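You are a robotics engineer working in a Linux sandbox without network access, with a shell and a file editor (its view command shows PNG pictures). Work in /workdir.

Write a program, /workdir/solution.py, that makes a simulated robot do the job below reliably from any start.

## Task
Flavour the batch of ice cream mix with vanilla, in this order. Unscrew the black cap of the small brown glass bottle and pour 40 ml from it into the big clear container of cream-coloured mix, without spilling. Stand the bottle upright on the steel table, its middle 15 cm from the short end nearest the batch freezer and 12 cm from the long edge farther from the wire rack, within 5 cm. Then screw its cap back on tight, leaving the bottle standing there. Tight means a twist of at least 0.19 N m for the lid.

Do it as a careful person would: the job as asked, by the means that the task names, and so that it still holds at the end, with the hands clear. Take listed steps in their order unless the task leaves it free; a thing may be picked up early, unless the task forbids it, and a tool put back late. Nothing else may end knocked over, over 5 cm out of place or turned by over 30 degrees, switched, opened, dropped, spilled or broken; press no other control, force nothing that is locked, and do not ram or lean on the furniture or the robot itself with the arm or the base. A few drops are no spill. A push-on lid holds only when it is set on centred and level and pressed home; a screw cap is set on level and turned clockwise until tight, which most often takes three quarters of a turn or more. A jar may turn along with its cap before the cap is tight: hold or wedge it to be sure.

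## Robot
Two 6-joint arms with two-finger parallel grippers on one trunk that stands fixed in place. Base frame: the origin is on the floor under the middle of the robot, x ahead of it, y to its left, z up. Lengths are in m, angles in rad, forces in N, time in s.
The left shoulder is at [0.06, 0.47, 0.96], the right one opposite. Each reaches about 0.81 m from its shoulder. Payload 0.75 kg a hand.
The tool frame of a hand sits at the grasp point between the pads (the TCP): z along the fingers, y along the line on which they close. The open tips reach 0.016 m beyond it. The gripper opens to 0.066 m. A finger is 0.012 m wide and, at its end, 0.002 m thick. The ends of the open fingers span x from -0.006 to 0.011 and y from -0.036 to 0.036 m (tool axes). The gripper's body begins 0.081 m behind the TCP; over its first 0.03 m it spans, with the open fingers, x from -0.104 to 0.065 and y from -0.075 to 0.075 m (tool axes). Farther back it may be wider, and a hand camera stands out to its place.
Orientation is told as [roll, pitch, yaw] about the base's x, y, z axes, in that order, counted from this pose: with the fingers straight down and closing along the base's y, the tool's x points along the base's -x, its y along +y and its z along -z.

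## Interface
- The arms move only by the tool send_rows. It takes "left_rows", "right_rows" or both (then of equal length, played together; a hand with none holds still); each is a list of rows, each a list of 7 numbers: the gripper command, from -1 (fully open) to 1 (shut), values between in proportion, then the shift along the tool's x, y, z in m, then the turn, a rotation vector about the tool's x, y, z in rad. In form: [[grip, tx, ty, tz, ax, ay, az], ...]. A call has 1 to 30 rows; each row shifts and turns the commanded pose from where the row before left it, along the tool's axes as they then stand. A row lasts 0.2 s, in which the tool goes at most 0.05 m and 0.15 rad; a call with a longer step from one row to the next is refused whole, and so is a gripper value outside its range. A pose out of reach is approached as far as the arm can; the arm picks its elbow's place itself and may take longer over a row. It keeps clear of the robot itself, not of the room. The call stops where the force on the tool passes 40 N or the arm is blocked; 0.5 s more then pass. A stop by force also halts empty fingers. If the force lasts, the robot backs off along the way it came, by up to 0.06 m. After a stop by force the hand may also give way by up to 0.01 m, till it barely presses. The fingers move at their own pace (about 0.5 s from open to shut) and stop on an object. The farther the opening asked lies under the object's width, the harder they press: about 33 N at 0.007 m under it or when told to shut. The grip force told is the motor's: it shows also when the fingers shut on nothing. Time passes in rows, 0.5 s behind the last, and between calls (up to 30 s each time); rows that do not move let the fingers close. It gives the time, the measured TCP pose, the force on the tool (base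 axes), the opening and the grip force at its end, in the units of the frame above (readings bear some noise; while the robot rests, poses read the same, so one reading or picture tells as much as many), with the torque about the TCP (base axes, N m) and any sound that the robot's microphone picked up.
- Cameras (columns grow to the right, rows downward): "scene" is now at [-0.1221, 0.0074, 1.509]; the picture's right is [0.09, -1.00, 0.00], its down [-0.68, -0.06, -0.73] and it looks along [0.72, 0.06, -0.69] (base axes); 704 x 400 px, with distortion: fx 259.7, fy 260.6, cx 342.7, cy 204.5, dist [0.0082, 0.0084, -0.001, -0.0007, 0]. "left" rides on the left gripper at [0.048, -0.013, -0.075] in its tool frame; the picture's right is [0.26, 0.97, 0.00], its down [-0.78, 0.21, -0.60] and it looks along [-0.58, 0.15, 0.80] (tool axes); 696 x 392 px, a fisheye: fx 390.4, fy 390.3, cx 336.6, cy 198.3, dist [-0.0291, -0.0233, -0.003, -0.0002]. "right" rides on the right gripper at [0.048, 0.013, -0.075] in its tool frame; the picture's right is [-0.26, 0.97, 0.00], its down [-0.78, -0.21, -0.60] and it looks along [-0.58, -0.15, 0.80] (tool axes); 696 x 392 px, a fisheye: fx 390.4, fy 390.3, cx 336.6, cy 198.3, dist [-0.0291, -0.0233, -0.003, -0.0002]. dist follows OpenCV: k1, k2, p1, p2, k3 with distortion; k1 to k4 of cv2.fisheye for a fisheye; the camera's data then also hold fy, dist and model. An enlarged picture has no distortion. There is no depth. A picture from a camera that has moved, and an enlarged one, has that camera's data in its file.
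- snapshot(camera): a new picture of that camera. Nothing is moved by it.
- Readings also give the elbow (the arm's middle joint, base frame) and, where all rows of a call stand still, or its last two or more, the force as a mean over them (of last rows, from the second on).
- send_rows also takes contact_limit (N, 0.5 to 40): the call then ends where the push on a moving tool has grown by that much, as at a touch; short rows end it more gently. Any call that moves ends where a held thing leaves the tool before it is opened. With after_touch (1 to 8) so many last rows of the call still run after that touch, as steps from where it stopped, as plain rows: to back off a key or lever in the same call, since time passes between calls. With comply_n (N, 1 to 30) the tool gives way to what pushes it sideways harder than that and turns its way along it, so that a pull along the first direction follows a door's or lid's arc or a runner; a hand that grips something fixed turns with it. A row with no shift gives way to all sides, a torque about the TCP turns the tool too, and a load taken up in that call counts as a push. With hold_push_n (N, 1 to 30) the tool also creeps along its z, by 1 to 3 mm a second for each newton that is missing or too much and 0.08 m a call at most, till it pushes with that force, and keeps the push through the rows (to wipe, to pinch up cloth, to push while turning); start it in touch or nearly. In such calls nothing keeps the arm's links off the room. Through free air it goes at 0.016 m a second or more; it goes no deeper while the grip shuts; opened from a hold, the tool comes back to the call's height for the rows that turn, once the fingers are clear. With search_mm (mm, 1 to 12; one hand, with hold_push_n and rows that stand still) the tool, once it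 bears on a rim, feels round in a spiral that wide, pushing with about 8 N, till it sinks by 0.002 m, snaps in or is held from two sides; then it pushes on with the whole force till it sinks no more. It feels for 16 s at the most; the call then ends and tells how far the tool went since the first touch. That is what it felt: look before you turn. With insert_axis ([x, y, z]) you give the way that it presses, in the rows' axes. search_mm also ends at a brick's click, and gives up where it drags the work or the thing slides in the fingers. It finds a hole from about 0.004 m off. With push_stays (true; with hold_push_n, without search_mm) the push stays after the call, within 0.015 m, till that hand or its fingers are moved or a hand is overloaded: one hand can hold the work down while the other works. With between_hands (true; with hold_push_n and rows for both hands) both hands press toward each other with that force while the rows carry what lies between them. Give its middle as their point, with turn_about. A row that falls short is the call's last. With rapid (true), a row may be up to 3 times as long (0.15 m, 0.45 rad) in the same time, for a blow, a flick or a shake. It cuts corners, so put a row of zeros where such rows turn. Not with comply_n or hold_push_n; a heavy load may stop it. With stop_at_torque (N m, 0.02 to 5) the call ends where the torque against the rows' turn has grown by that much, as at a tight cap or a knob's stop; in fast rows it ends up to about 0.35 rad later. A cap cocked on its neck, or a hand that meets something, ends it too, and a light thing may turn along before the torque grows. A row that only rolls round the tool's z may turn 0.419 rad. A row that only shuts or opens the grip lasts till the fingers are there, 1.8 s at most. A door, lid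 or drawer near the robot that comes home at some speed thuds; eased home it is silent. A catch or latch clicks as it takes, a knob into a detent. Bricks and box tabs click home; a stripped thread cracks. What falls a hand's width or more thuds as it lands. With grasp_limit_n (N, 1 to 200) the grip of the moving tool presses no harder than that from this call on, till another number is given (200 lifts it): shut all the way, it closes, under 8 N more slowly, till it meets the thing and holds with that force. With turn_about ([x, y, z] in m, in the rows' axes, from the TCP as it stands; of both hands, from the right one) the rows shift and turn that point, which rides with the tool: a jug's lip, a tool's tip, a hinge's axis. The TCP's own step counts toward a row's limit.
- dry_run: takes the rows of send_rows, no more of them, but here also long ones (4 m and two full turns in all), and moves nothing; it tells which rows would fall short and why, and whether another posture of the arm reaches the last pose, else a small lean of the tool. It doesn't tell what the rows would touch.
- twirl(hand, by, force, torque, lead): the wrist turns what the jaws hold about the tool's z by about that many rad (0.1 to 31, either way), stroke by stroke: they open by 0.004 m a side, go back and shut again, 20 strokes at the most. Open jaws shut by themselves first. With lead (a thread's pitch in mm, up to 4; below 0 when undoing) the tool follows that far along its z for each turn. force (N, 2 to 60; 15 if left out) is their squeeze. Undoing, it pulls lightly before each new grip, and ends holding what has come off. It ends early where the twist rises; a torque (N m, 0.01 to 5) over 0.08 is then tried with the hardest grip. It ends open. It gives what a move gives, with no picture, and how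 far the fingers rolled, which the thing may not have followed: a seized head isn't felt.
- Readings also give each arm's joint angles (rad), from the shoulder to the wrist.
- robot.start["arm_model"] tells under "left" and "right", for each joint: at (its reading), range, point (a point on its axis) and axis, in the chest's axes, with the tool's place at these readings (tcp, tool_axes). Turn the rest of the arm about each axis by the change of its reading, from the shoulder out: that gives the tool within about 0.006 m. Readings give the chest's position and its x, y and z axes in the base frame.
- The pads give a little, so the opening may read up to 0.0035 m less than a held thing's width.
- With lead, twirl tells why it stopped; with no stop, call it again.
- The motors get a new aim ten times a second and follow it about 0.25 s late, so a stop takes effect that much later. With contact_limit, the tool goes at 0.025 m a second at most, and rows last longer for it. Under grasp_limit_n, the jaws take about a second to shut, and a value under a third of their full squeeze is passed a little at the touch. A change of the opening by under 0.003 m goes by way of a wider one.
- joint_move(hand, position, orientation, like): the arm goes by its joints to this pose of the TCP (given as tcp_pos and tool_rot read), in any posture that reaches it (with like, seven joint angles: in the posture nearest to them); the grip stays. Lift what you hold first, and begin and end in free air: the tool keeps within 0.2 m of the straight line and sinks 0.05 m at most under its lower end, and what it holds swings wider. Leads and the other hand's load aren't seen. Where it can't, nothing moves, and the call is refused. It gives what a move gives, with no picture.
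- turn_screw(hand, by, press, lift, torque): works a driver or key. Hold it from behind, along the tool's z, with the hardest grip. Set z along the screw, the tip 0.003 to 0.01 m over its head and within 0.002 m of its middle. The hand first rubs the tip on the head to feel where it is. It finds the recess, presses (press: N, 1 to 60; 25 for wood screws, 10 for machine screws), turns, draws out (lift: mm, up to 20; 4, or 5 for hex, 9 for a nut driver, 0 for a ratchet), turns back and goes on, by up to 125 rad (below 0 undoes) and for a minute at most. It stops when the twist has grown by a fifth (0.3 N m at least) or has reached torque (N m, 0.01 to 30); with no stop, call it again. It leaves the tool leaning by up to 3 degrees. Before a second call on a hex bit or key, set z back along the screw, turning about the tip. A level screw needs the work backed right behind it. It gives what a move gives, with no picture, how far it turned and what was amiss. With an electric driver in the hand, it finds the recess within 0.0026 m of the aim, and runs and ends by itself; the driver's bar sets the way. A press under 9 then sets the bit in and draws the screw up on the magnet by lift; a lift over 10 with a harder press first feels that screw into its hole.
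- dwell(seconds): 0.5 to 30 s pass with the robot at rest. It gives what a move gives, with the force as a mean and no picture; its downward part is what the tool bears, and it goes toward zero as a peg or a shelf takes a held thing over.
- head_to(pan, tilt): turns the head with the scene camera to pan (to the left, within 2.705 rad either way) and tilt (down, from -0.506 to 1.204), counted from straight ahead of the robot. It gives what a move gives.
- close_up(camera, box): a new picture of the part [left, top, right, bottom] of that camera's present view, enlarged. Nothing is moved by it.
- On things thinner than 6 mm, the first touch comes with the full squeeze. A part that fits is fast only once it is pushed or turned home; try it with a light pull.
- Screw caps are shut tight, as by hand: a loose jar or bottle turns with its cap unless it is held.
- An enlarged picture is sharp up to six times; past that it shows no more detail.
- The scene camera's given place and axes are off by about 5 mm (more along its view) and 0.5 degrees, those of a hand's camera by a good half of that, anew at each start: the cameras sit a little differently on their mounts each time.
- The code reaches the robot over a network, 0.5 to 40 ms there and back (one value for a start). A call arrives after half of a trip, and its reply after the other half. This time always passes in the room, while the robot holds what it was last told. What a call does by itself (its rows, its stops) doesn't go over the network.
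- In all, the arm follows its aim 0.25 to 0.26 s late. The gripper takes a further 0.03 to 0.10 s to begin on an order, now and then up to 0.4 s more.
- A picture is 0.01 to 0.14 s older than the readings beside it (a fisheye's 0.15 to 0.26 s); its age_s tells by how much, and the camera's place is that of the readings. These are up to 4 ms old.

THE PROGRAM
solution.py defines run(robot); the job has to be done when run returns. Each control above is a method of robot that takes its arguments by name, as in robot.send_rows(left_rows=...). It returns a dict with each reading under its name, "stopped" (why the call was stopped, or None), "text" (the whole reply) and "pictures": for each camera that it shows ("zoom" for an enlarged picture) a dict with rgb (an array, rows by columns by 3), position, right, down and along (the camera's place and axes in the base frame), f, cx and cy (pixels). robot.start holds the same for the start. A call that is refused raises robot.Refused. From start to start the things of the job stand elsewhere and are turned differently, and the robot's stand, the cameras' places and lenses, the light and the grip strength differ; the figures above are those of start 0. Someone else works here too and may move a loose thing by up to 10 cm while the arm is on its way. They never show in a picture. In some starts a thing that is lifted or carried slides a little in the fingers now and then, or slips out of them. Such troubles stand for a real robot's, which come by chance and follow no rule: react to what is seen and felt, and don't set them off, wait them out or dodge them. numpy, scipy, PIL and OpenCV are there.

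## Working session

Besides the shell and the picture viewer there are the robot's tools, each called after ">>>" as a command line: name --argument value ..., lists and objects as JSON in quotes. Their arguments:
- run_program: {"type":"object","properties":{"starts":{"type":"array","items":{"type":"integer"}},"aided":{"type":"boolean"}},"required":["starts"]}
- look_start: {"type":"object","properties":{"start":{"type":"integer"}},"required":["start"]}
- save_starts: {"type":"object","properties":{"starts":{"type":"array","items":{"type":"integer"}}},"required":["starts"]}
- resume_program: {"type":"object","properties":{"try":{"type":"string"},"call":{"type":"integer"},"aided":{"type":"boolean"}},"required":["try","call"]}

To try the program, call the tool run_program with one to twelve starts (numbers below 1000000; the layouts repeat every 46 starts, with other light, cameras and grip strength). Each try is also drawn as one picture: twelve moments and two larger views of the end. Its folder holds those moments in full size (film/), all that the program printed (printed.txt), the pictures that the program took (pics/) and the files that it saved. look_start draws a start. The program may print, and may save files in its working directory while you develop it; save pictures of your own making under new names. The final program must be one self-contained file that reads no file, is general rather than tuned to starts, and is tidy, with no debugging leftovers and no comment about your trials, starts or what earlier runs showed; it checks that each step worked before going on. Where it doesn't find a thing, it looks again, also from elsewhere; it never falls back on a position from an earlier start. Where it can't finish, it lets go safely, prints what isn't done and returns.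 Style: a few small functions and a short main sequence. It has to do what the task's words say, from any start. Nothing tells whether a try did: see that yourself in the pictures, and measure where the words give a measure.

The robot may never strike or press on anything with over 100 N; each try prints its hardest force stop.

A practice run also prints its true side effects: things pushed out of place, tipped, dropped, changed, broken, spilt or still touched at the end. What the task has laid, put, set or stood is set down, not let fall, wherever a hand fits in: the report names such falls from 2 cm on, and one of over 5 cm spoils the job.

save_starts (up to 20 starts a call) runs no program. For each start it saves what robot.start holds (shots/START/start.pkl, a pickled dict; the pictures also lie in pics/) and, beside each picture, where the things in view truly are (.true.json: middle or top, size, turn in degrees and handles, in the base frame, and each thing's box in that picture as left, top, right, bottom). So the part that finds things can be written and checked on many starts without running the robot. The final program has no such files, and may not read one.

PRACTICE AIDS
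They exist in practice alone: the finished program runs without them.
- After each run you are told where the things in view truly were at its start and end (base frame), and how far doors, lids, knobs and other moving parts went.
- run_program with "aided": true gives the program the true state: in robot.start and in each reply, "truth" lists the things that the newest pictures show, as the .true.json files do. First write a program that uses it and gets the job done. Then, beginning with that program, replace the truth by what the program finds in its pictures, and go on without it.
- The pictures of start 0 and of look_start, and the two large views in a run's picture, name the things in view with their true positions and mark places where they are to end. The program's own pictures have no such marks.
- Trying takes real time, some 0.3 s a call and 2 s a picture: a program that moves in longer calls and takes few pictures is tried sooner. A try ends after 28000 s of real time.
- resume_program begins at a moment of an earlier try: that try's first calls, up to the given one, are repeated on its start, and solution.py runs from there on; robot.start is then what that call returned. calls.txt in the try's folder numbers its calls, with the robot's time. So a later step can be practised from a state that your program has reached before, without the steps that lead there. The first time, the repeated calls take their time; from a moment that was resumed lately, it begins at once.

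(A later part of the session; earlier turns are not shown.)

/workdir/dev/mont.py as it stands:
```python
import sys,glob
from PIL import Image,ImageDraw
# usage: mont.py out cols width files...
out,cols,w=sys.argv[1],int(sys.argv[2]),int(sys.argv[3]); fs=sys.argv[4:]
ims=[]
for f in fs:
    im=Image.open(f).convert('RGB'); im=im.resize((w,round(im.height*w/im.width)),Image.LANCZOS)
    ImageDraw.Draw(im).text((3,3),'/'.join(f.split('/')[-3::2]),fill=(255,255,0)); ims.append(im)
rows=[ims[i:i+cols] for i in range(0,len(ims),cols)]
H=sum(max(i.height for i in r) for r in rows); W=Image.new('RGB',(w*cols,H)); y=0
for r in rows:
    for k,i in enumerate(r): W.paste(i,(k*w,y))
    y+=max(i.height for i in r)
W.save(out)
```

```bash
cd /workdir && ./show 035_start20 | grep -B5 "Could not" | sed 's/ q \[.*\] F/ F/' | cut -c1-150; ./show 035_start20 "cap q"| cut -c1-110
```

```text
[289.6 #237]   fit 33 look_at_load cap q 0.57 foot [-0.0025, 0.0002, 0.0204] d mm [-2.5, 0.2, 1.4] axis [0.006, 0.01, -1.0]
[289.6 #237]   settle r [0.355, -0.214, 1.092] err [-0.0, -2.7, -1.5] [-0.6, -0.2, -1.1] F17 w27.1 (0)
[291.1 #239]   fit 34 close_in open q 0.46 foot [0.3252, -0.2365, 0.8915] d mm [-21.3, -3.3, -0.7] axis [0.1, 0.098, 0.99]
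[293.1 #240]   settle r [0.346, -0.217, 1.076] err [-0.0, 0.4, 0.2] [0.1, 0.5, 0.6] F5 w27.1 (1)
[294.1 #242]   fit 35 close_in open q 0.37 foot [0.3258, -0.2393, 0.8935] d mm [0.5, -2.9, 2.0] axis [0.103, 0.073, 0.992]
Could not screw the cap on: the right camera does not see the thing where it was.
--
[412.6 #342]   fit 56 set_cap neck q 0.60 foot [0.321, -0.2378, 0.893] d mm [0.6, -0.0, 0.5] axis [0.134, 0.058, 0.989]
[412.6 #342]   AIM right est [-0.2, -0.1] h 153.8 true [0.7, -1.9] h 152.5
[414.9 #344]   settle r [0.342, -0.229, 1.051] err [-0.4, 0.5, -0.6] [-0.1, -0.1, -0.1] F17 w26.9 (2)
[416.0 #346]   fit 57 set_cap neck q 0.42 foot [0.323, -0.236, 0.8935] d mm [2.0, 1.8, 0.5] axis [0.134, 0.058, 0.989]
[416.0 #346]   AIM right est [-2.6, 0.5] h 140.5 true [-0.6, -1.3] h 140.5
Could not screw the cap on: the right camera does not see the thing where it was.
--
[520.8 #431]   fit 74 set_cap neck q 0.66 foot [0.322, -0.2401, 0.8945] d mm [1.2, -0.1, 1.4] axis [0.143, 0.072, 0.987]
[520.8 #431]   AIM right est [-0.4, -0.6] h 152.6 true [1.4, -3.7] h 151.5
[523.2 #433]   settle r [0.342, -0.228, 1.052] err [-0.3, -0.1, -0.7] [0.0, -0.1, 0.1] F18 w27.7 (2)
[524.3 #435]   fit 75 set_cap neck q 0.40 foot [0.3234, -0.2379, 0.894] d mm [1.3, 2.2, -0.4] axis [0.144, 0.072, 0.987]
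[524.3 #435]   AIM right est [-2.4, 1.6] h 141.3 true [-0.2, -2.2] h 140.5
Could not screw the cap on: the right camera does not see the thing where it was.
--
[578.8 #479]   find_cap 0.35 [0.313, -0.214, 0.89]
[578.8 #480]   fit 84 spot cap q 0.37 foot [0.319, -0.2137, 0.89] d mm [6.3, 0.5, 0.0] axis [-0.0, 0.0, 1.0]
        TRUE vanilla [0.346, -0.228, 0.957] yaw 135.0 tilt 0
[583.9 #484]   fit 85 spot cap q 0.40 foot [0.3113, -0.0671, 0.8899] d mm [-0.2, 0.3, -0.0] axis [0.0, -0.0, 1.0]
[583.9 #484]   find_cap 0.22 [0.312, -0.219, 0.89]
Could not screw the cap on: the cap is not to be seen standing.
--
[638.6 #531]   fit 95 look_at_load cap q 0.57 foot [0.0026, -0.0001, 0.015] d mm [2.6, -0.1, -4.0] axis [0.011, -0.011, -1.0]
[640.0 #532]   settle r [0.353, -0.217, 1.088] err [-0.0, 3.2, -1.7] [0.5, 0.6, 0.1] F19 w27.3 (1)
[641.0 #534]   fit 96 close_in open q 0.55 foot [0.3672, -0.2305, 0.9352] d mm [18.1, 3.3, 42.9] axis [0.046, 0.106, 0.993]
[642.8 #535]   settle r [0.373, -0.212, 1.115] err [-1.7, -0.9, 1.3] [0.3, -0.1, -0.1] F21 w27.3 (1)
[643.8 #537]   fit 97 close_in open q 0.43 foot [0.3711, -0.2324, 0.9414] d mm [3.9, -1.9, 6.2] axis [0.063, 0.109, 0.992]
Could not screw the cap on: the right camera does not see the thing where it was.
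[146.7 #110]   fit 12 spot cap q 0.65 foot [0.4448, -0.3537, 0.89] d mm [5.8, -4.7, 0.0] axis [0.0, -0.001, 1.
[241.4 #195]   fit 25 spot cap q 0.64 foot [0.4448, -0.3536, 0.89] d mm [-0.0, 0.1, 0.0] axis [-0.0, -0.0, 1.0
[241.4 #200]   fit 27 spot cap q 0.63 foot [0.4447, -0.3536, 0.8901] d mm [-0.0, -0.0, 0.0] axis [0.0, -0.0, 1
[251.8 #207]   fit 28 close_in cap q 0.73 foot [0.4361, -0.3433, 0.8922] d mm [-8.6, 10.3, 0.0] axis [0.065, 0
[254.4 #210]   fit 29 close_in cap q 0.65 foot [0.4377, -0.3452, 0.8915] d mm [1.6, -1.8, -0.7] axis [0.06, 0.
[289.6 #237]   fit 33 look_at_load cap q 0.57 foot [-0.0025, 0.0002, 0.0204] d mm [-2.5, 0.2, 1.4] axis [0.006
[307.8 #251]   fit 36 look_at_load cap q 0.58 foot [-0.0028, 0.0002, 0.0198] d mm [-0.3, 0.0, -0.5] axis [0.00
[335.9 #271]   fit 37 spot cap q 0.43 foot [0.3163, -0.074, 0.89] d mm [13.3, -5.0, 0.0] axis [0.001, -0.0, 1.
[335.9 #272]   fit 38 spot cap q 0.35 foot [0.3014, -0.2101, 0.89] d mm [-6.7, 8.8, 0.0] axis [0.001, 0.0, 1.0
[340.5 #276]   fit 39 spot cap q 0.40 foot [0.3165, -0.0739, 0.89] d mm [13.5, -4.9, 0.0] axis [-0.0, -0.0, 1.
[340.5 #277]   fit 40 spot cap q 0.37 foot [0.2949, -0.2123, 0.89] d mm [-10.5, 6.3, 0.0] axis [-0.0, 0.0, 1.0
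[345.8 #281]   fit 41 spot cap q 0.57 foot [0.3175, -0.0749, 0.89] d mm [14.5, -5.9, -0.0] axis [-0.0, 0.0, 1.
[345.8 #286]   fit 43 spot cap q 0.42 foot [0.3179, -0.0746, 0.8899] d mm [0.4, 0.3, -0.0] axis [0.0, 0.0, 1.0
[345.8 #287]   fit 44 spot cap q 0.29 foot [0.3194, -0.2168, 0.89] d mm [7.9, -0.0, -0.0] axis [0.0, -0.0, 1.0
[352.6 #291]   fit 45 spot cap q 0.41 foot [0.3165, -0.074, 0.89] d mm [-1.0, 1.0, 0.0] axis [0.0, -0.001, 1.0
[352.6 #292]   fit 46 spot cap q 0.26 foot [0.2945, -0.2123, 0.89] d mm [-8.0, 5.3, -0.0] axis [0.0, -0.0, 1.0
[357.7 #296]   fit 47 spot cap q 0.52 foot [0.3174, -0.0749, 0.8899] d mm [-0.1, 0.1, -0.0] axis [0.001, 0.0, 
[368.9 #304]   fit 48 close_in cap q 0.86 foot [0.3061, -0.0757, 0.8902] d mm [-11.3, -0.8, -1.9] axis [0.003,
[371.6 #307]   fit 49 close_in cap q 0.56 foot [0.3106, -0.0773, 0.8919] d mm [4.5, -1.6, 1.8] axis [0.004, 0.
[403.3 #332]   fit 53 look_at_load cap q 0.64 foot [0.0003, 0.0002, 0.0176] d mm [0.3, 0.2, -1.4] axis [0.029,
[429.0 #355]   fit 58 look_at_load cap q 0.77 foot [-0.0001, 0.0001, 0.0175] d mm [-0.4, -0.0, -0.1] axis [0.0
[455.6 #374]   fit 59 spot cap q 0.41 foot [0.3174, -0.0698, 0.89] d mm [14.4, -0.8, 0.0] axis [-0.0, 0.0, 1.0
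[455.6 #375]   fit 60 spot cap q 0.41 foot [0.3188, -0.2142, 0.89] d mm [7.4, 2.4, 0.0] axis [0.0, -0.0, 1.0]
[461.2 #379]   fit 61 spot cap q 0.45 foot [0.3162, -0.069, 0.89] d mm [13.2, 0.0, -0.0] axis [0.0, -0.001, 1.
[461.2 #380]   fit 62 spot cap q 0.30 foot [0.2969, -0.2132, 0.89] d mm [-8.4, 5.4, -0.0] axis [0.0, 0.001, 1.
[466.9 #384]   fit 63 spot cap q 0.62 foot [0.3169, -0.0701, 0.89] d mm [13.9, -1.1, 0.0] axis [-0.001, 0.0, 1
[466.9 #389]   fit 65 spot cap q 0.52 foot [0.317, -0.0701, 0.89] d mm [0.1, 0.0, -0.0] axis [-0.0, 0.0, 1.0]
[477.3 #395]   fit 66 close_in cap q 0.71 foot [0.3067, -0.0716, 0.8928] d mm [-10.3, -1.5, 0.7] axis [0.004, 
[480.1 #398]   fit 67 close_in cap q 0.61 foot [0.31, -0.0724, 0.8923] d mm [3.3, -0.8, -0.5] axis [0.004, 0.0
[511.3 #421]   fit 71 look_at_load cap q 0.56 foot [0.0024, 0.001, 0.0172] d mm [2.4, 1.0, -1.8] axis [0.012, 
[537.4 #444]   fit 76 look_at_load cap q 0.60 foot [0.0025, 0.001, 0.0174] d mm [0.1, -0.1, 0.2] axis [0.041, 
[566.0 #464]   fit 77 spot cap q 0.63 foot [0.3115, -0.0673, 0.89] d mm [8.5, 1.7, -0.0] axis [-0.0, -0.001, 1
[566.0 #469]   fit 79 spot cap q 0.40 foot [0.3123, -0.067, 0.8899] d mm [0.8, 0.3, -0.0] axis [-0.0, -0.001, 
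[566.0 #470]   fit 80 spot cap q 0.34 foot [0.3174, -0.2158, 0.89] d mm [4.7, -1.6, 0.0] axis [-0.0, -0.0, 1.0
[573.3 #474]   fit 81 spot cap q 0.42 foot [0.311, -0.0662, 0.89] d mm [-0.5, 1.1, 0.0] axis [0.0, -0.0, 1.0]
[573.3 #475]   fit 82 spot cap q 0.35 foot [0.2952, -0.2122, 0.89] d mm [-13.0, 7.1, 0.0] axis [0.0, 0.001, 1.
[578.8 #479]   fit 83 spot cap q 0.40 foot [0.3123, -0.0671, 0.8899] d mm [0.8, 0.3, -0.0] axis [0.0, -0.001, 
[578.8 #480]   fit 84 spot cap q 0.37 foot [0.319, -0.2137, 0.89] d mm [6.3, 0.5, 0.0] axis [-0.0, 0.0, 1.0]
[583.9 #484]   fit 85 spot cap q 0.40 foot [0.3113, -0.0671, 0.8899] d mm [-0.2, 0.3, -0.0] axis [0.0, -0.0, 1
[591.1 #491]   fit 86 spot cap q 0.41 foot [0.3113, -0.0671, 0.8899] d mm [-0.1, 0.3, -0.0] axis [0.001, -0.0,
[596.0 #495]   fit 87 spot cap q 0.62 foot [0.3103, -0.0668, 0.8899] d mm [-1.2, 0.6, -0.0] axis [-0.0, -0.0, 
[596.0 #500]   fit 89 spot cap q 0.68 foot [0.3104, -0.0668, 0.8898] d mm [0.1, -0.0, -0.1] axis [-0.0, -0.0, 
[606.5 #506]   fit 90 close_in cap q 0.73 foot [0.3006, -0.0687, 0.8908] d mm [-9.8, -1.9, -1.1] axis [0.002, 
[609.2 #509]   fit 91 close_in cap q 0.63 foot [0.3047, -0.0699, 0.892] d mm [4.1, -1.2, 1.1] axis [0.005, 0.0
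[638.6 #531]   fit 95 look_at_load cap q 0.57 foot [0.0026, -0.0001, 0.015] d mm [2.6, -0.1, -4.0] axis [0.011
[657.4 #546]   fit 98 look_at_load cap q 0.52 foot [0.0022, 0.0001, 0.0149] d mm [-0.3, 0.2, -0.1] axis [0.031
[689.5 #570]   fit 99 spot cap q 0.39 foot [0.307, -0.0715, 0.89] d mm [4.0, -2.5, -0.0] axis [0.0, -0.0, 1.0]
[689.5 #571]   fit 100 spot cap q 0.40 foot [0.3031, -0.2115, 0.89] d mm [-5.2, 7.9, 0.0] axis [-0.0, -0.0, 1.
[694.2 #575]   fit 101 spot cap q 0.44 foot [0.3069, -0.0715, 0.89] d mm [3.9, -2.5, 0.0] axis [0.0, -0.0, 1.0
[694.2 #576]   fit 102 spot cap q 0.27 foot [0.296, -0.2136, 0.89] d mm [-15.2, 6.7, 0.0] axis [0.0, -0.0, 1.0
[700.0 #580]   fit 103 spot cap q 0.61 foot [0.3075, -0.0726, 0.8899] d mm [4.5, -3.6, -0.1] axis [-0.0, -0.0,
[700.0 #585]   fit 105 spot cap q 0.38 foot [0.3083, -0.0724, 0.8899] d mm [0.8, 0.2, 0.0] axis [0.0, -0.0, 1.
[700.0 #586]   fit 106 spot cap q 0.38 foot [0.3206, -0.2154, 0.89] d mm [9.4, 1.4, 0.0] axis [-0.0, -0.0, 1.0
[706.8 #590]   fit 107 spot cap q 0.62 foot [0.3063, -0.071, 0.8898] d mm [-1.3, 1.6, -0.1] axis [-0.0, 0.0, 1
[717.9 #598]   fit 108 close_in cap q 0.77 foot [0.2966, -0.0735, 0.89] d mm [-9.7, -2.5, -1.9] axis [0.001, 0
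[721.5 #602]   fit 109 close_in cap q 0.61 foot [0.3011, -0.0752, 0.8922] d mm [4.5, -1.6, 2.2] axis [0.0, 0.0
[754.9 #628]   fit 113 look_at_load cap q 0.53 foot [0.0018, 0.0008, 0.0167] d mm [1.8, 0.8, -2.3] axis [0.012
[779.0 #653]   fit 119 look_at_load cap q 0.43 foot [0.0034, 0.0007, 0.0157] d mm [1.5, -0.1, -1.0] axis [-0.0
```

```bash
cd /workdir && for d in runs/034* runs/035*; do echo $d $(ls -l --time-style=+%H:%M -tr $d/*.pkl | awk '{print $6}' | sed -n '1p;$p') $(stat -c %y $d/film.png | cut -c12-16) $(wc -l < $d/calls.txt); done; ./show 035_start20 | awk '/TAKE_CAP/{c++} c==1' | awk '/HOLD_B/{p=1} p' | head -16 | sed 's/ q \[.*\] F/ F/' | cut -c1-140;  ./show 035_start20 "TRUE vanilla" | uniq | tail -12; python3 dev/mont.py /tmp/m.png 3 560 runs/035_start20/f034*.jpg runs/035_start20/f057*.jpg runs/035_start20/f096*.jpg runs/035_start20/f079*.jpg runs/035_start20/f084*.jpg runs/035_start20/f087*.jpg
```

```text
runs/034_start11 12:49 13:36 00:00 552
runs/034_start13 12:49 13:24 00:00 300
runs/034_start3 12:49 13:28 00:00 368
runs/034_start4 12:49 13:21 00:00 364
runs/034_start7 12:49 13:15 00:00 313
runs/034_start8 12:49 13:14 00:00 255
runs/035_start14 13:57 14:31 00:00 438
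runs/035_start20 13:59 14:59 00:00 686
runs/035_start21 13:57 14:34 00:00 549
runs/035_start29 13:57 14:43 00:00 362
runs/035_start31 13:57 17:52 00:00 1640
runs/035_start33 13:59 14:33 00:00 462
[271.5 #220] HOLD_BOTTLE left
[273.2 #221]   swing l [0.196, 0.137, 1.34] err [1.3, -0.0, -5.5] [0.9, 0.4, 0.2] F13 w65.9 (1)
[274.8 #222]   swing l [0.277, -0.064, 1.101] err [0.4, 0.2, -2.9] [0.5, 0.3, 0.1] F7 w65.9 (1)
[276.9 #223]   settle l [0.307, -0.136, 0.984] err [0.4, -0.1, -2.4] [0.6, -0.3, 0.0] F15 w65.9 (1)
[277.9 #225]   fit 30 close_in open q 0.98 foot [0.349, -0.2173, 0.8796] d mm [2.5, 15.9, -10.5] axis [0.018, -0.061, 0.998]
[279.9 #226]   settle l [0.329, -0.171, 0.967] err [-2.0, -0.2, -1.3] [0.2, -0.0, -0.3] F19 w65.9 (1)
[280.9 #228]   fit 31 close_in open q 0.97 foot [0.3486, -0.2176, 0.8809] d mm [-0.4, -0.4, 1.3] axis [0.016, -0.057, 0.998]
[282.6 #229]   settle l [0.342, -0.202, 0.959] err [0.1, -0.9, -0.1] [0.1, -0.1, 0.1] F23 w65.9 (1)
[283.6 #231]   fit 32 close_in open q 0.83 foot [0.349, -0.2189, 0.8815] d mm [0.4, -1.2, 0.5] axis [0.009, -0.045, 0.999]
[285.5 #232]   settle l [0.348, -0.218, 0.955] err [0.3, 0.3, -0.8] [-0.1, -0.1, -0.1] F25 w65.9 (1)
[286.6 #233]   set_grip l 1.0 w 0.0573 F 34 (1)
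[287.5 #234] SET_CAP 
[288.6 #235]   settle r [0.353, -0.215, 1.091] err [2.1, -2.4, -0.8] [-0.6, -0.2, -1.2] F19 w27.1 (1)
[289.6 #237]   fit 33 look_at_load cap q 0.57 foot [-0.0025, 0.0002, 0.0204] d mm [-2.5, 0.2, 1.4] axis [0.006, 0.01, -1.0]
[289.6 #237]   settle r [0.355, -0.214, 1.092] err [-0.0, -2.7, -1.5] [-0.6, -0.2, -1.1] F17 w27.1 (0)
[291.1 #239]   fit 34 close_in open q 0.46 foot [0.3252, -0.2365, 0.8915] d mm [-21.3, -3.3, -0.7] axis [0.1, 0.098, 0.99]
        TRUE vanilla [0.377, -0.287, 1.322] yaw 105.0 tilt 3
        TRUE vanilla [0.604, -0.227, 1.275] yaw 98.0 tilt 3
        TRUE vanilla [0.604, -0.228, 1.275] yaw 98.0 tilt 3
        TRUE vanilla [0.605, -0.226, 1.275] yaw 98.0 tilt 3
        TRUE vanilla [0.603, -0.225, 1.272] yaw 96.0 tilt 3
        TRUE vanilla [0.604, -0.226, 1.273] yaw 96.0 tilt 1
        TRUE vanilla [0.344, -0.227, 0.957] yaw 136.0 tilt 0
        TRUE vanilla [0.345, -0.227, 0.957] yaw 136.0 tilt 0
        TRUE vanilla [0.346, -0.228, 0.957] yaw 136.0 tilt 0
        TRUE vanilla [0.346, -0.228, 0.957] yaw 135.0 tilt 0
        TRUE vanilla [0.347, -0.228, 0.957] yaw 135.0 tilt 0
        TRUE vanilla [0.342, -0.24, 0.957] yaw 132.0 tilt 0
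```

View /tmp/m.png

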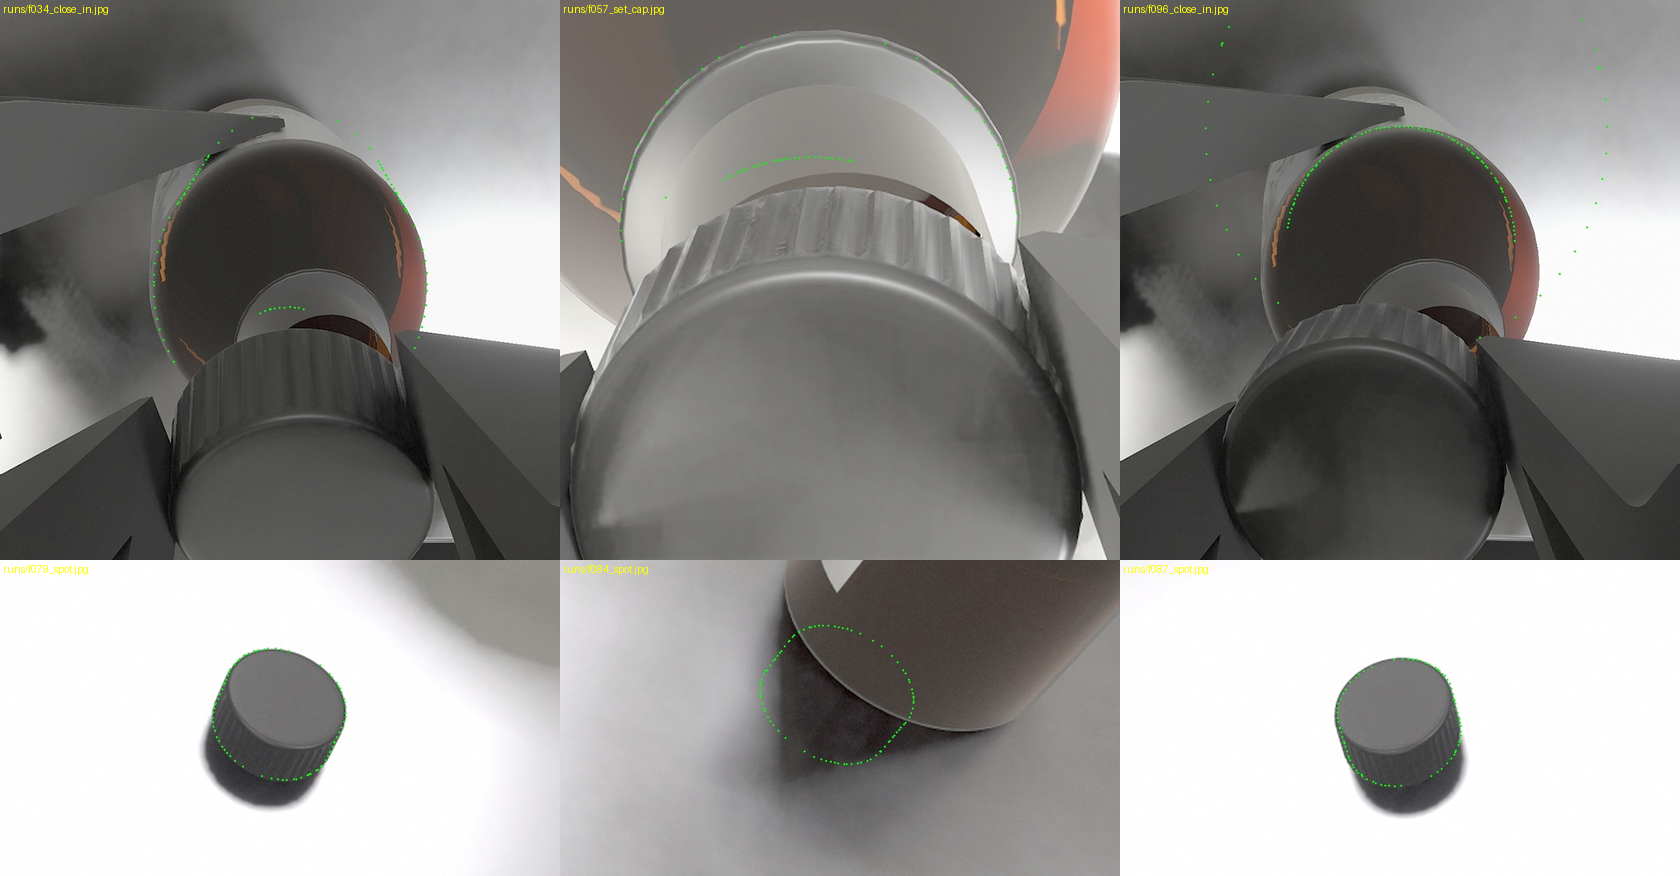

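```bash
cd /workdir && for s in 21 33 29 14; do echo == $s; ./show 035_start$s | awk '/SET_CAP/{p=1} /RECOVER/{p=0} p' | grep -E "AIM|touch_down|close_in open|tighten|stands_firm" | sed 's/d mm \[[^]]*\]//; s/look_at_load cap//' | awk '/AIM/{if(last)print last; last=""; if(after){print; after=0} else last=$0; next} /touch_down/{print last; last=""; after=1; next} {print}' | awk '!/AIM/ || !/h 15[0-9]\.. true/' | cut -c14-110; done; for s in 31 20 33 29 21 14; do echo == $s; ./show 035_start$s "  tip |Poured" | cut -c14-80; done
```

```text
== 21
  fit 33 close_in open q 0.70 foot [0.4111, 0.0984, 0.8893]  axis [-0.026, 0.0, 1.0]
  fit 34 close_in open q 0.73 foot [0.4111, 0.0988, 0.889]  axis [-0.031, -0.003, 1.0]
  AIM left est [-0.5, 0.6] h 141.7 true [-1.0, 0.2] h 142.5
  AIM left est [1.0, -0.3] h 141.9 true [1.0, -0.2] h 142.5
  AIM left est [-0.2, 0.6] h 131.5 true [-0.8, 1.2] h 134.5
  AIM left est [0.6, 0.6] h 139.8 true [-1.0, 0.2] h 139.5
  AIM left est [0.9, 0.9] h 145.0 true [-1.0, 0.2] h 145.5
  AIM left est [0.2, -0.5] h 141.1 true [-0.2, -1.0] h 140.5
  AIM left est [1.2, -0.2] h 145.1 true [0.8, -1.2] h 144.5
  AIM left est [-0.8, 0.5] h 143.7 true [0.0, 0.0] h 143.5
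  AIM left est [-0.2, -0.3] h 132.1 true [-1.0, 0.2] h 134.5
  AIM left est [-0.5, -0.4] h 141.0 true [-1.2, -0.8] h 141.5
  AIM left est [-0.3, 0.6] h 132.8 true [-0.8, 1.2] h 135.5
  AIM left est [-1.2, 0.8] h 141.7 true [-2.0, 0.4] h 141.5
  AIM left est [-0.1, -0.1] h 133.2 true [-1.2, -0.8] h 136.5
  fit 73 close_in open q 0.72 foot [0.41, 0.0978, 0.8909]  axis [-0.037, 0.008, 0.999]
  fit 74 close_in open q 0.72 foot [0.4091, 0.0981, 0.8894]  axis [-0.032, 0.003, 0.999]
  AIM left est [0.3, 0.5] h 141.2 true [0.2, 1.0] h 142.5
  AIM left est [-0.3, 0.2] h 128.5 true [0.2, 1.0] h 130.5
  stands_firm True (7)
  tighten 4.84 (12)
== 33
  fit 58 close_in open q 0.86 foot [0.4225, -0.0792, 0.8897]  axis [-0.042, 0.011, 0.999]
  fit 59 close_in open q 0.83 foot [0.4222, -0.0787, 0.8903]  axis [-0.047, 0.011, 0.999]
  AIM right est [0.7, -0.1] h 139.9 true [0.0, 0.0] h 140.5
  AIM right est [1.8, -0.2] h 136.5 true [0.9, 0.5] h 136.5
  AIM right est [-0.5, 1.1] h 140.0 true [-1.0, 1.8] h 140.5
  AIM right est [0.3, 1.0] h 141.2 true [0.4, 1.4] h 142.5
  AIM right est [0.6, 1.0] h 140.6 true [0.4, 1.4] h 141.5
  AIM right est [-1.0, 0.5] h 136.8 true [-0.5, 0.9] h 138.5
  AIM right est [0.7, 1.2] h 139.8 true [0.4, 1.4] h 140.5
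  AIM right est [-0.1, 0.3] h 127.8 true [0.0, 0.0] h 128.5
  stands_firm True (4)
  tighten 4.95 (13)
== 29
  fit 36 close_in open q 0.87 foot [0.3465, -0.1561, 0.8898]  axis [0.021, 0.009, 1.0]
  fit 37 close_in open q 0.92 foot [0.3472, -0.1546, 0.8904]  axis [0.019, 0.003, 1.0]
  AIM right est [-0.3, -1.0] h 139.9 true [-1.8, -0.9] h 139.5
  AIM right est [0.6, 0.9] h 131.1 true [-0.9, -0.5] h 132.5
  AIM right est [0.1, -0.3] h 142.2 true [-0.9, -0.5] h 142.5
  AIM right est [0.6, -0.0] h 129.8 true [-0.4, -1.4] h 130.5
  stands_firm True (9)
  tighten 4.86 (18)
== 14
  fit 55 close_in open q 0.78 foot [0.3516, 0.0622, 0.8892]  axis [-0.0, -0.033, 0.999]
  fit 56 close_in open q 0.84 foot [0.3477, 0.0614, 0.8894]  axis [0.01, -0.029, 1.0]
  AIM left est [0.1, -0.1] h 141.8 true [0.0, 0.0] h 142.5
  AIM left est [1.3, -0.2] h 130.3 true [-0.9, 1.1] h 129.5
  AIM left est [0.5, 1.4] h 141.4 true [1.1, 1.9] h 142.5
  AIM left est [1.6, 0.5] h 132.6 true [0.1, 1.0] h 133.5
  AIM left est [0.1, 0.2] h 141.9 true [-1.0, 0.1] h 142.5
  AIM left est [0.9, -0.2] h 129.5 true [0.1, 1.0] h 130.5
  stands_firm True (7)
  tighten 4.82 (14)
== 31
  tip aim 77.3 reached 77.4 poured before 0.0 lag 0.00 (8)
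  tip aim 78.9 reached 78.6 poured before 25.6 lag -0.33 (7)
  tip aim 79.0 reached 78.7 poured before 36.4 lag -0.52 (8)
== 20
  tip aim 77.2 reached 77.1 poured before 0.0 lag 0.00 (8)
  tip aim 78.1 reached 77.9 poured before 30.0 lag -1.09 (8)
 the bottle stands at its place, its cap tight.
== 33
  tip aim 77.0 reached 76.6 poured before 0.0 lag 0.00 (8)
  tip aim 78.9 reached 79.0 poured before 17.7 lag 0.15 (8)
  tip aim 79.8 reached 79.9 poured before 32.4 lag 0.65 (8)
  tip aim 80.2 reached 79.9 poured before 37.4 lag 0.97 (8)
 the bottle stands at its place, its cap tight.
== 29
  tip aim 77.2 reached 77.1 poured before 0.0 lag 0.00 (8)
  tip aim 79.0 reached 79.0 poured before 21.1 lag -0.02 (8)
  tip aim 79.7 reached 79.6 poured before 32.5 lag 0.47 (7)
 the bottle stands at its place, its cap tight.
== 21
  tip aim 77.2 reached 77.3 poured before 0.0 lag 0.00 (8)
  tip aim 79.0 reached 78.8 poured before 22.6 lag 0.00 (8)
  tip aim 79.5 reached 79.4 poured before 33.4 lag 0.18 (8)
  tip aim 79.9 reached 79.6 poured before 35.0 lag 0.55 (8)
 the bottle stands at its place, its cap tight.
== 14
  tip aim 77.0 reached 77.1 poured before 0.0 lag 0.00 (7)
  tip aim 79.2 reached 79.0 poured before 19.1 lag 0.46 (8)
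  tip aim 79.8 reached 79.9 poured before 32.4 lag 0.72 (7)
 the bottle stands at its place, its cap tight.
```

```bash
cd /workdir; ls; wc -l src/*.py; cat src/a_head.py src/b_geom.py src/c_scene.py
```

```text
dev
last
par
pics
runs
shots
show
solution.py
src
start0
t1.py
t2.py
t3.py
tab.py
   33 src/a_head.py
   96 src/b_geom.py
  123 src/c_scene.py
   60 src/d2_bottle.py
  158 src/d_fit.py
  189 src/e_arm.py
  152 src/f_pose.py
  470 src/g_job.py
 1281 total
"""Pour 40 ml of vanilla into the ice cream mix, stand the bottle at its place and cap it.

One hand (the worker) turns the cap and pours; the other (the helper) steadies the bottle.
Lengths are in m, angles in rad, volumes in ml; positions are in the base frame as the arms read it.
"""
from collections import namedtuple

import cv2
import numpy as np
from scipy.optimize import least_squares
from scipy.spatial.transform import Rotation

DOSE, ENOUGH = 40.0, 37.5
GOAL_ON_TABLE = (0.15, 0.12)        # from the short end, from the long edge
SOAP_ON_TABLE = (0.45, 0.25)        # the nearest of the things that are not to be touched
TABLE_Z = 0.89
UP = np.array([0.0, 0.0, 1.0])

# The round things, as (radius, height) outlines from the foot upward.
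GLASS = [(0, 0), (.027, 0), (.0287, .001), (.0295, .003), (.0295, .083), (.029, .0868),
         (.0272, .091), (.0239, .095), (.0142, .1066), (.0123, .1095), (.0115, .113),
         (.0115, .1174), (.0144, .1177), (.0144, .1191), (.0115, .1194)]
OPEN_BOTTLE = GLASS + [(.0115, .135), (0, .135)]
CAPPED_BOTTLE = GLASS + [(.0115, .123), (.0142, .123), (.0142, .137), (.0134, .138), (0, .138)]
NECK = [(0, .1177)] + OPEN_BOTTLE[-5:]
CAP = [(0, 0), (.0142, 0), (.0142, .014), (.0134, .015), (0, .015)]
CONTAINER = [(0, 0), (.087, 0), (.091, .004), (.105, .277), (.11, .278), (.11, .284), (0, .284)]
LIP, MOUTH, WALL, BORE, LABEL_WIDTH = .135, .0115, .0015, .028, np.radians(145)
BOTTLE_WIDTH, CAP_WIDTH, LEAD = .0565, .0274, .004        # as the gripper reads them; the thread's


class Trouble(Exception):
    """A step did not work and cannot be mended."""


# ---------------------------------------------------------------- geometry

def unit(v):
    return np.asarray(v, float) / np.linalg.norm(v)


def turned(rotvec):
    return Rotation.from_rotvec(rotvec).as_matrix()


def heading(yaw):
    return np.stack([np.cos(yaw), np.sin(yaw), np.zeros_like(yaw)], -1)


def bearing(v):
    return np.arctan2(v[1], v[0])


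def wrap(angle):
    return (angle + np.pi) % (2 * np.pi) - np.pi


def apart(a, b):
    """Distance as seen from above."""
    return np.linalg.norm((np.asarray(a) - b)[..., :2], axis=-1)


def frame(axis, toward=(0.3, 0.9, 0.1)):
    """Axes (as columns) with z along axis and x as near to toward as can be."""
    z = unit(axis)
    x = unit(toward - z * (z @ toward))
    return np.c_[x, np.cross(z, x), z]


def silhouette(shape, eye):
    """Points and outward normals of a round shape's outline seen from eye, in its own frame."""
    corners, samples, before = np.array(shape, float), [], None
    for a, b in zip(corners[:-1], corners[1:]):
        slope = np.arctan2(a[0] - b[0], b[1] - a[1])
        if before is not None:
            samples += [(*a, t) for t in np.arange(before, slope, 0.02)]
        n = max(1, int(np.linalg.norm(b - a) / corners.max() * 170))
        samples += [(*(a + (b - a) * (i + .5) / n), slope) for i in range(n)]
        before = slope
    r, z, slope = np.array(samples).T
    cos = (np.cos(slope) * r + np.sin(slope) * (z - eye[2])) / (
        np.maximum(np.cos(slope), 1e-6) * np.hypot(*eye[:2]) + 1e-12)
    r, z, slope, cos = [np.tile(v[np.abs(cos) < 1], 2) for v in (r, z, slope, cos)]
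    out = heading(bearing(eye) + np.arccos(cos) * np.repeat([1, -1], len(cos) // 2))
    points = out * r[:, None] + UP * z[:, None]
    normals = out * np.cos(slope)[:, None] + UP * np.sin(slope)[:, None]
    ray = (points - eye) / np.linalg.norm(points - eye, axis=1)[:, None]
    along = np.linspace(-1, 1, 121)[None, :, None] * corners.max()
    probe = (points + normals * 0.0004)[:, None] + ray[:, None] * along
    heights = corners[:, 1] + 1e-9 * np.arange(len(corners))
    radius = np.interp(probe[..., 2], heights, corners[:, 0], left=-1, right=-1)
    free = (apart(probe, 0) >= radius).all(1)
    return points[free], normals[free]


# ---------------------------------------------------------------- pictures

def project(pic, points):
    d = np.asarray(points, float) - pic["position"]
    x, y, z = d @ pic["right"], d @ pic["down"], d @ pic["along"]
    k = pic.get("dist")
    if pic.get("model") == "fisheye":
        r = np.maximum(np.hypot(x, y), 1e-9)
        t = np.arctan2(r, z)
        scale = t * np.polyval([k[3], k[2], k[1], k[0], 1], t * t) / r
        a, b = x * scale, y * scale
    else:
        a, b = x / np.maximum(z, 1e-3), y / np.maximum(z, 1e-3)
        if k is not None:
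            r2 = np.minimum(a * a + b * b, 4)
            gain = np.polyval([k[4], k[1], k[0], 1], r2)
            a, b = (a * gain + 2 * k[2] * a * b + k[3] * (r2 + 2 * a * a),
                    b * gain + 2 * k[3] * a * b + k[2] * (r2 + 2 * b * b))
    return np.stack([pic["cx"] + pic["f"] * a, pic["cy"] + pic.get("fy", pic["f"]) * b], -1)


def in_view(pic, uv):
    return ((uv > 3) & (uv < np.array(pic["rgb"].shape[1::-1]) - 4)).all(-1)


def tones(pic, blur=0.9):
    """Logarithmic colours, in which contrasts do not depend on the light."""
    return cv2.GaussianBlur(np.log(pic["rgb"].astype(np.float32) + 22), (0, 0), blur)


def sample(image, uv):
    uv = uv.astype(np.float32)
    return cv2.remap(image, uv[..., 0], uv[..., 1], cv2.INTER_LINEAR,
                     borderMode=cv2.BORDER_REPLICATE)


# ---------------------------------------------------------------- finding things from the head

class Table(namedtuple("Table", "corner axes")):
    """The corner between the freezer's end and the front edge, and the two edges' directions."""

    def point(self, along, inward):
        return self.corner + np.stack([along, inward], -1) @ self.axes

    def coordinates(self, point):
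        return (point - self.corner) @ self.axes.T


def edge_ends(plan, seen):
    """How well an edge runs down the rows from each cell of a plan view, and ends there."""
    smooth = cv2.blur(plan, (2, 5))
    contrast = np.abs(np.roll(smooth, 1, 1) - np.roll(smooth, -2, 1))
    lengthwise = np.abs(np.roll(smooth, 2, 0) - np.roll(smooth, -2, 0))
    total = np.cumsum(np.where(seen, np.sqrt(np.clip(contrast - lengthwise, 0, .25)), .15), 0)
    ahead = [(np.roll(total, -n, 0) - total) / n for n in (100, 25)]
    behind = (total - np.roll(total, 30, 0)) / 30
    return .6 * ahead[0] + .4 * ahead[1] - .6 * behind


def top_edges(pic, table):
    """The table with each edge moved to the innermost line: the apron shows a second one."""
    grey, shift = tones(pic, 0.7).mean(2), np.zeros(3)
    across = np.arange(-.012, .028, .001)
    for along, inward in (table.axes, table.axes[::-1]):
        strip = table.corner + np.arange(.03, .2, .002)[:, None, None] * along
        strip = sample(grey, project(pic, strip + across[:, None] * inward))
        contrast = np.median(np.abs(np.gradient(strip, axis=1)), 0)
        peaks = (contrast >= np.roll(contrast, 1)) & (contrast >= np.roll(contrast, -1))
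        shift += inward * across[peaks & (contrast > .5 * contrast.max())].max()
    return Table(table.corner + shift, table.axes)


def find_table(pic, container):
    """The corner, right of the container and nearer, where two square edges end: (score, Table)."""
    middle, s = np.array([.33, -.15, TABLE_Z]), np.arange(-.9, .9, .004)
    grid = np.stack(np.meshgrid(s, s, [0], indexing="ij"), -1)[:, :, 0]
    uv = project(pic, middle + grid)
    view = np.dstack([sample(tones(pic, 0.7).mean(2), uv), in_view(pic, uv)]).astype(np.float32)
    best = (0, None)
    for yaw in np.radians(np.arange(-70, 30)):
        axes = heading(np.array([yaw + np.pi / 2, yaw]))
        offset = grid[..., :2] @ axes
        plan = sample(view, (offset[..., 1::-1] - s[0]) / (s[1] - s[0]))
        plan, seen = plan[..., 0], plan[..., 1] > .99
        score = edge_ends(plan, seen) + .7 * edge_ends(plan.T, seen.T).T
        score *= seen & (np.abs(offset[..., 0]) < .16) & (np.abs(offset[..., 1]) < .55)
        score *= ((container - middle) @ axes.T - grid[..., :2] > .06).all(-1)
        i = np.unravel_index(score.argmax(), score.shape)
        if score[i] > best[0]:
            best = score[i], Table(middle + offset[i], axes)
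    return best[0], best[1] and top_edges(pic, best[1])


def scan(pic, shape, marks, rate, allowed):
    """The best rated of the allowed places for a round shape on the table: (score, place).

    rate is given the colours just outside and inside the outline, and at the marks on the shape.
    """
    colours, eye, best = tones(pic), pic["position"], (-9, None)
    colours -= np.median(colours[::8, ::8], (0, 1))
    step = max(0.003, max(shape)[0] / 20)
    for d in np.arange(.3, 1.1, step):
        yaw = np.arange(-1.3, 1.3, step / d)
        places = eye * [1, 1, 0] + UP * TABLE_Z + d * heading(yaw)
        valid = allowed(places) & in_view(pic, project(pic, places))
        if not valid.any():
            continue
        points, normals = silhouette(shape, np.array([-d, 0, eye[2] - TABLE_Z]))
        keep = np.unique(np.floor(points / (1.6 * step)), axis=0, return_index=True)[1]
        edge, gap = points[keep], normals[keep] * 1.6 * np.hypot(d, .55) / pic["f"]
        places, axes = places[valid], turned(-yaw[valid, None] * UP)
        score = rate(*[sample(colours, project(pic, places[:, None] + p @ axes))
                       for p in (edge + gap, edge - gap, np.array(marks, float))])
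        if score.max() > best[0]:
            best = score.max(), places[score.argmax()]
    return best


def rate_dark(outside, inside, marks):
    contrast = np.clip((outside - inside).mean(2), -.1, .5).mean(1) * 2
    return contrast - np.clip(marks[..., 1:].mean(2) + .8, 0, 1).mean(1)


def rate_cream(outside, inside, marks):
    """The marks are arcs across the front: the first on the mix's surface, the others below it."""
    contrast = np.minimum(np.linalg.norm(outside - inside, axis=2), .25).mean(1) / .2
    cream = [c @ [-.3, 1, -.7] for c in (marks, outside)]
    tint = np.clip((cream[0] - np.median(cream[1], axis=1, keepdims=True)) / .03, -1, 1)
    arcs = marks[..., 1].reshape(len(marks), 7, -1)
    surface = np.clip((arcs[:, 0] - arcs[:, 1]) / .15, -1, 1)
    mottle = np.abs(np.diff(arcs[:, 1:], axis=1)).mean((1, 2))
    return contrast + .5 * tint.mean(1) + .5 * surface.mean(1) - 4 * mottle


def on_table(table):
    return lambda places: (np.abs(table.coordinates(places) - [.35, .25]) < [.35, .25]).all(1)


def find_bottle(pic, table, shape):
    glass = [(-.012, y, .127) for y in (-.006, 0, .006)]
    glass += [(-.025, y, z) for y in (-.012, 0, .012) for z in (.01, .088, .095)]
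    return scan(pic, shape, glass, rate_dark, on_table(table))


def find_cap(pic, table, bottle):
    top = [(x, y, .015) for x in (-.006, .006) for y in (-.006, .006)]
    hidden = bottle + np.linspace(0, .29, 12)[:, None] * (bottle - pic["position"]) * [1, 1, 0]
    return scan(pic, CAP, top, rate_dark, lambda places: on_table(table)(places) & (
        apart(places[:, None], hidden).min(1) > .04))


def find_container(pic, before):
    mix = [(-r * np.cos(a), r * np.sin(a), z)
           for z in (.212, .196, .16, .13, .1, .07, .04)
           for r in [np.interp(z, [0, .284], [.09, .103])] for a in np.linspace(-1, 1, 9)]
    return scan(pic, CONTAINER, mix, rate_cream, lambda places: (
        np.abs(places[:, 0] - .55) < .25 if before is None else apart(places, before) < .14))
```

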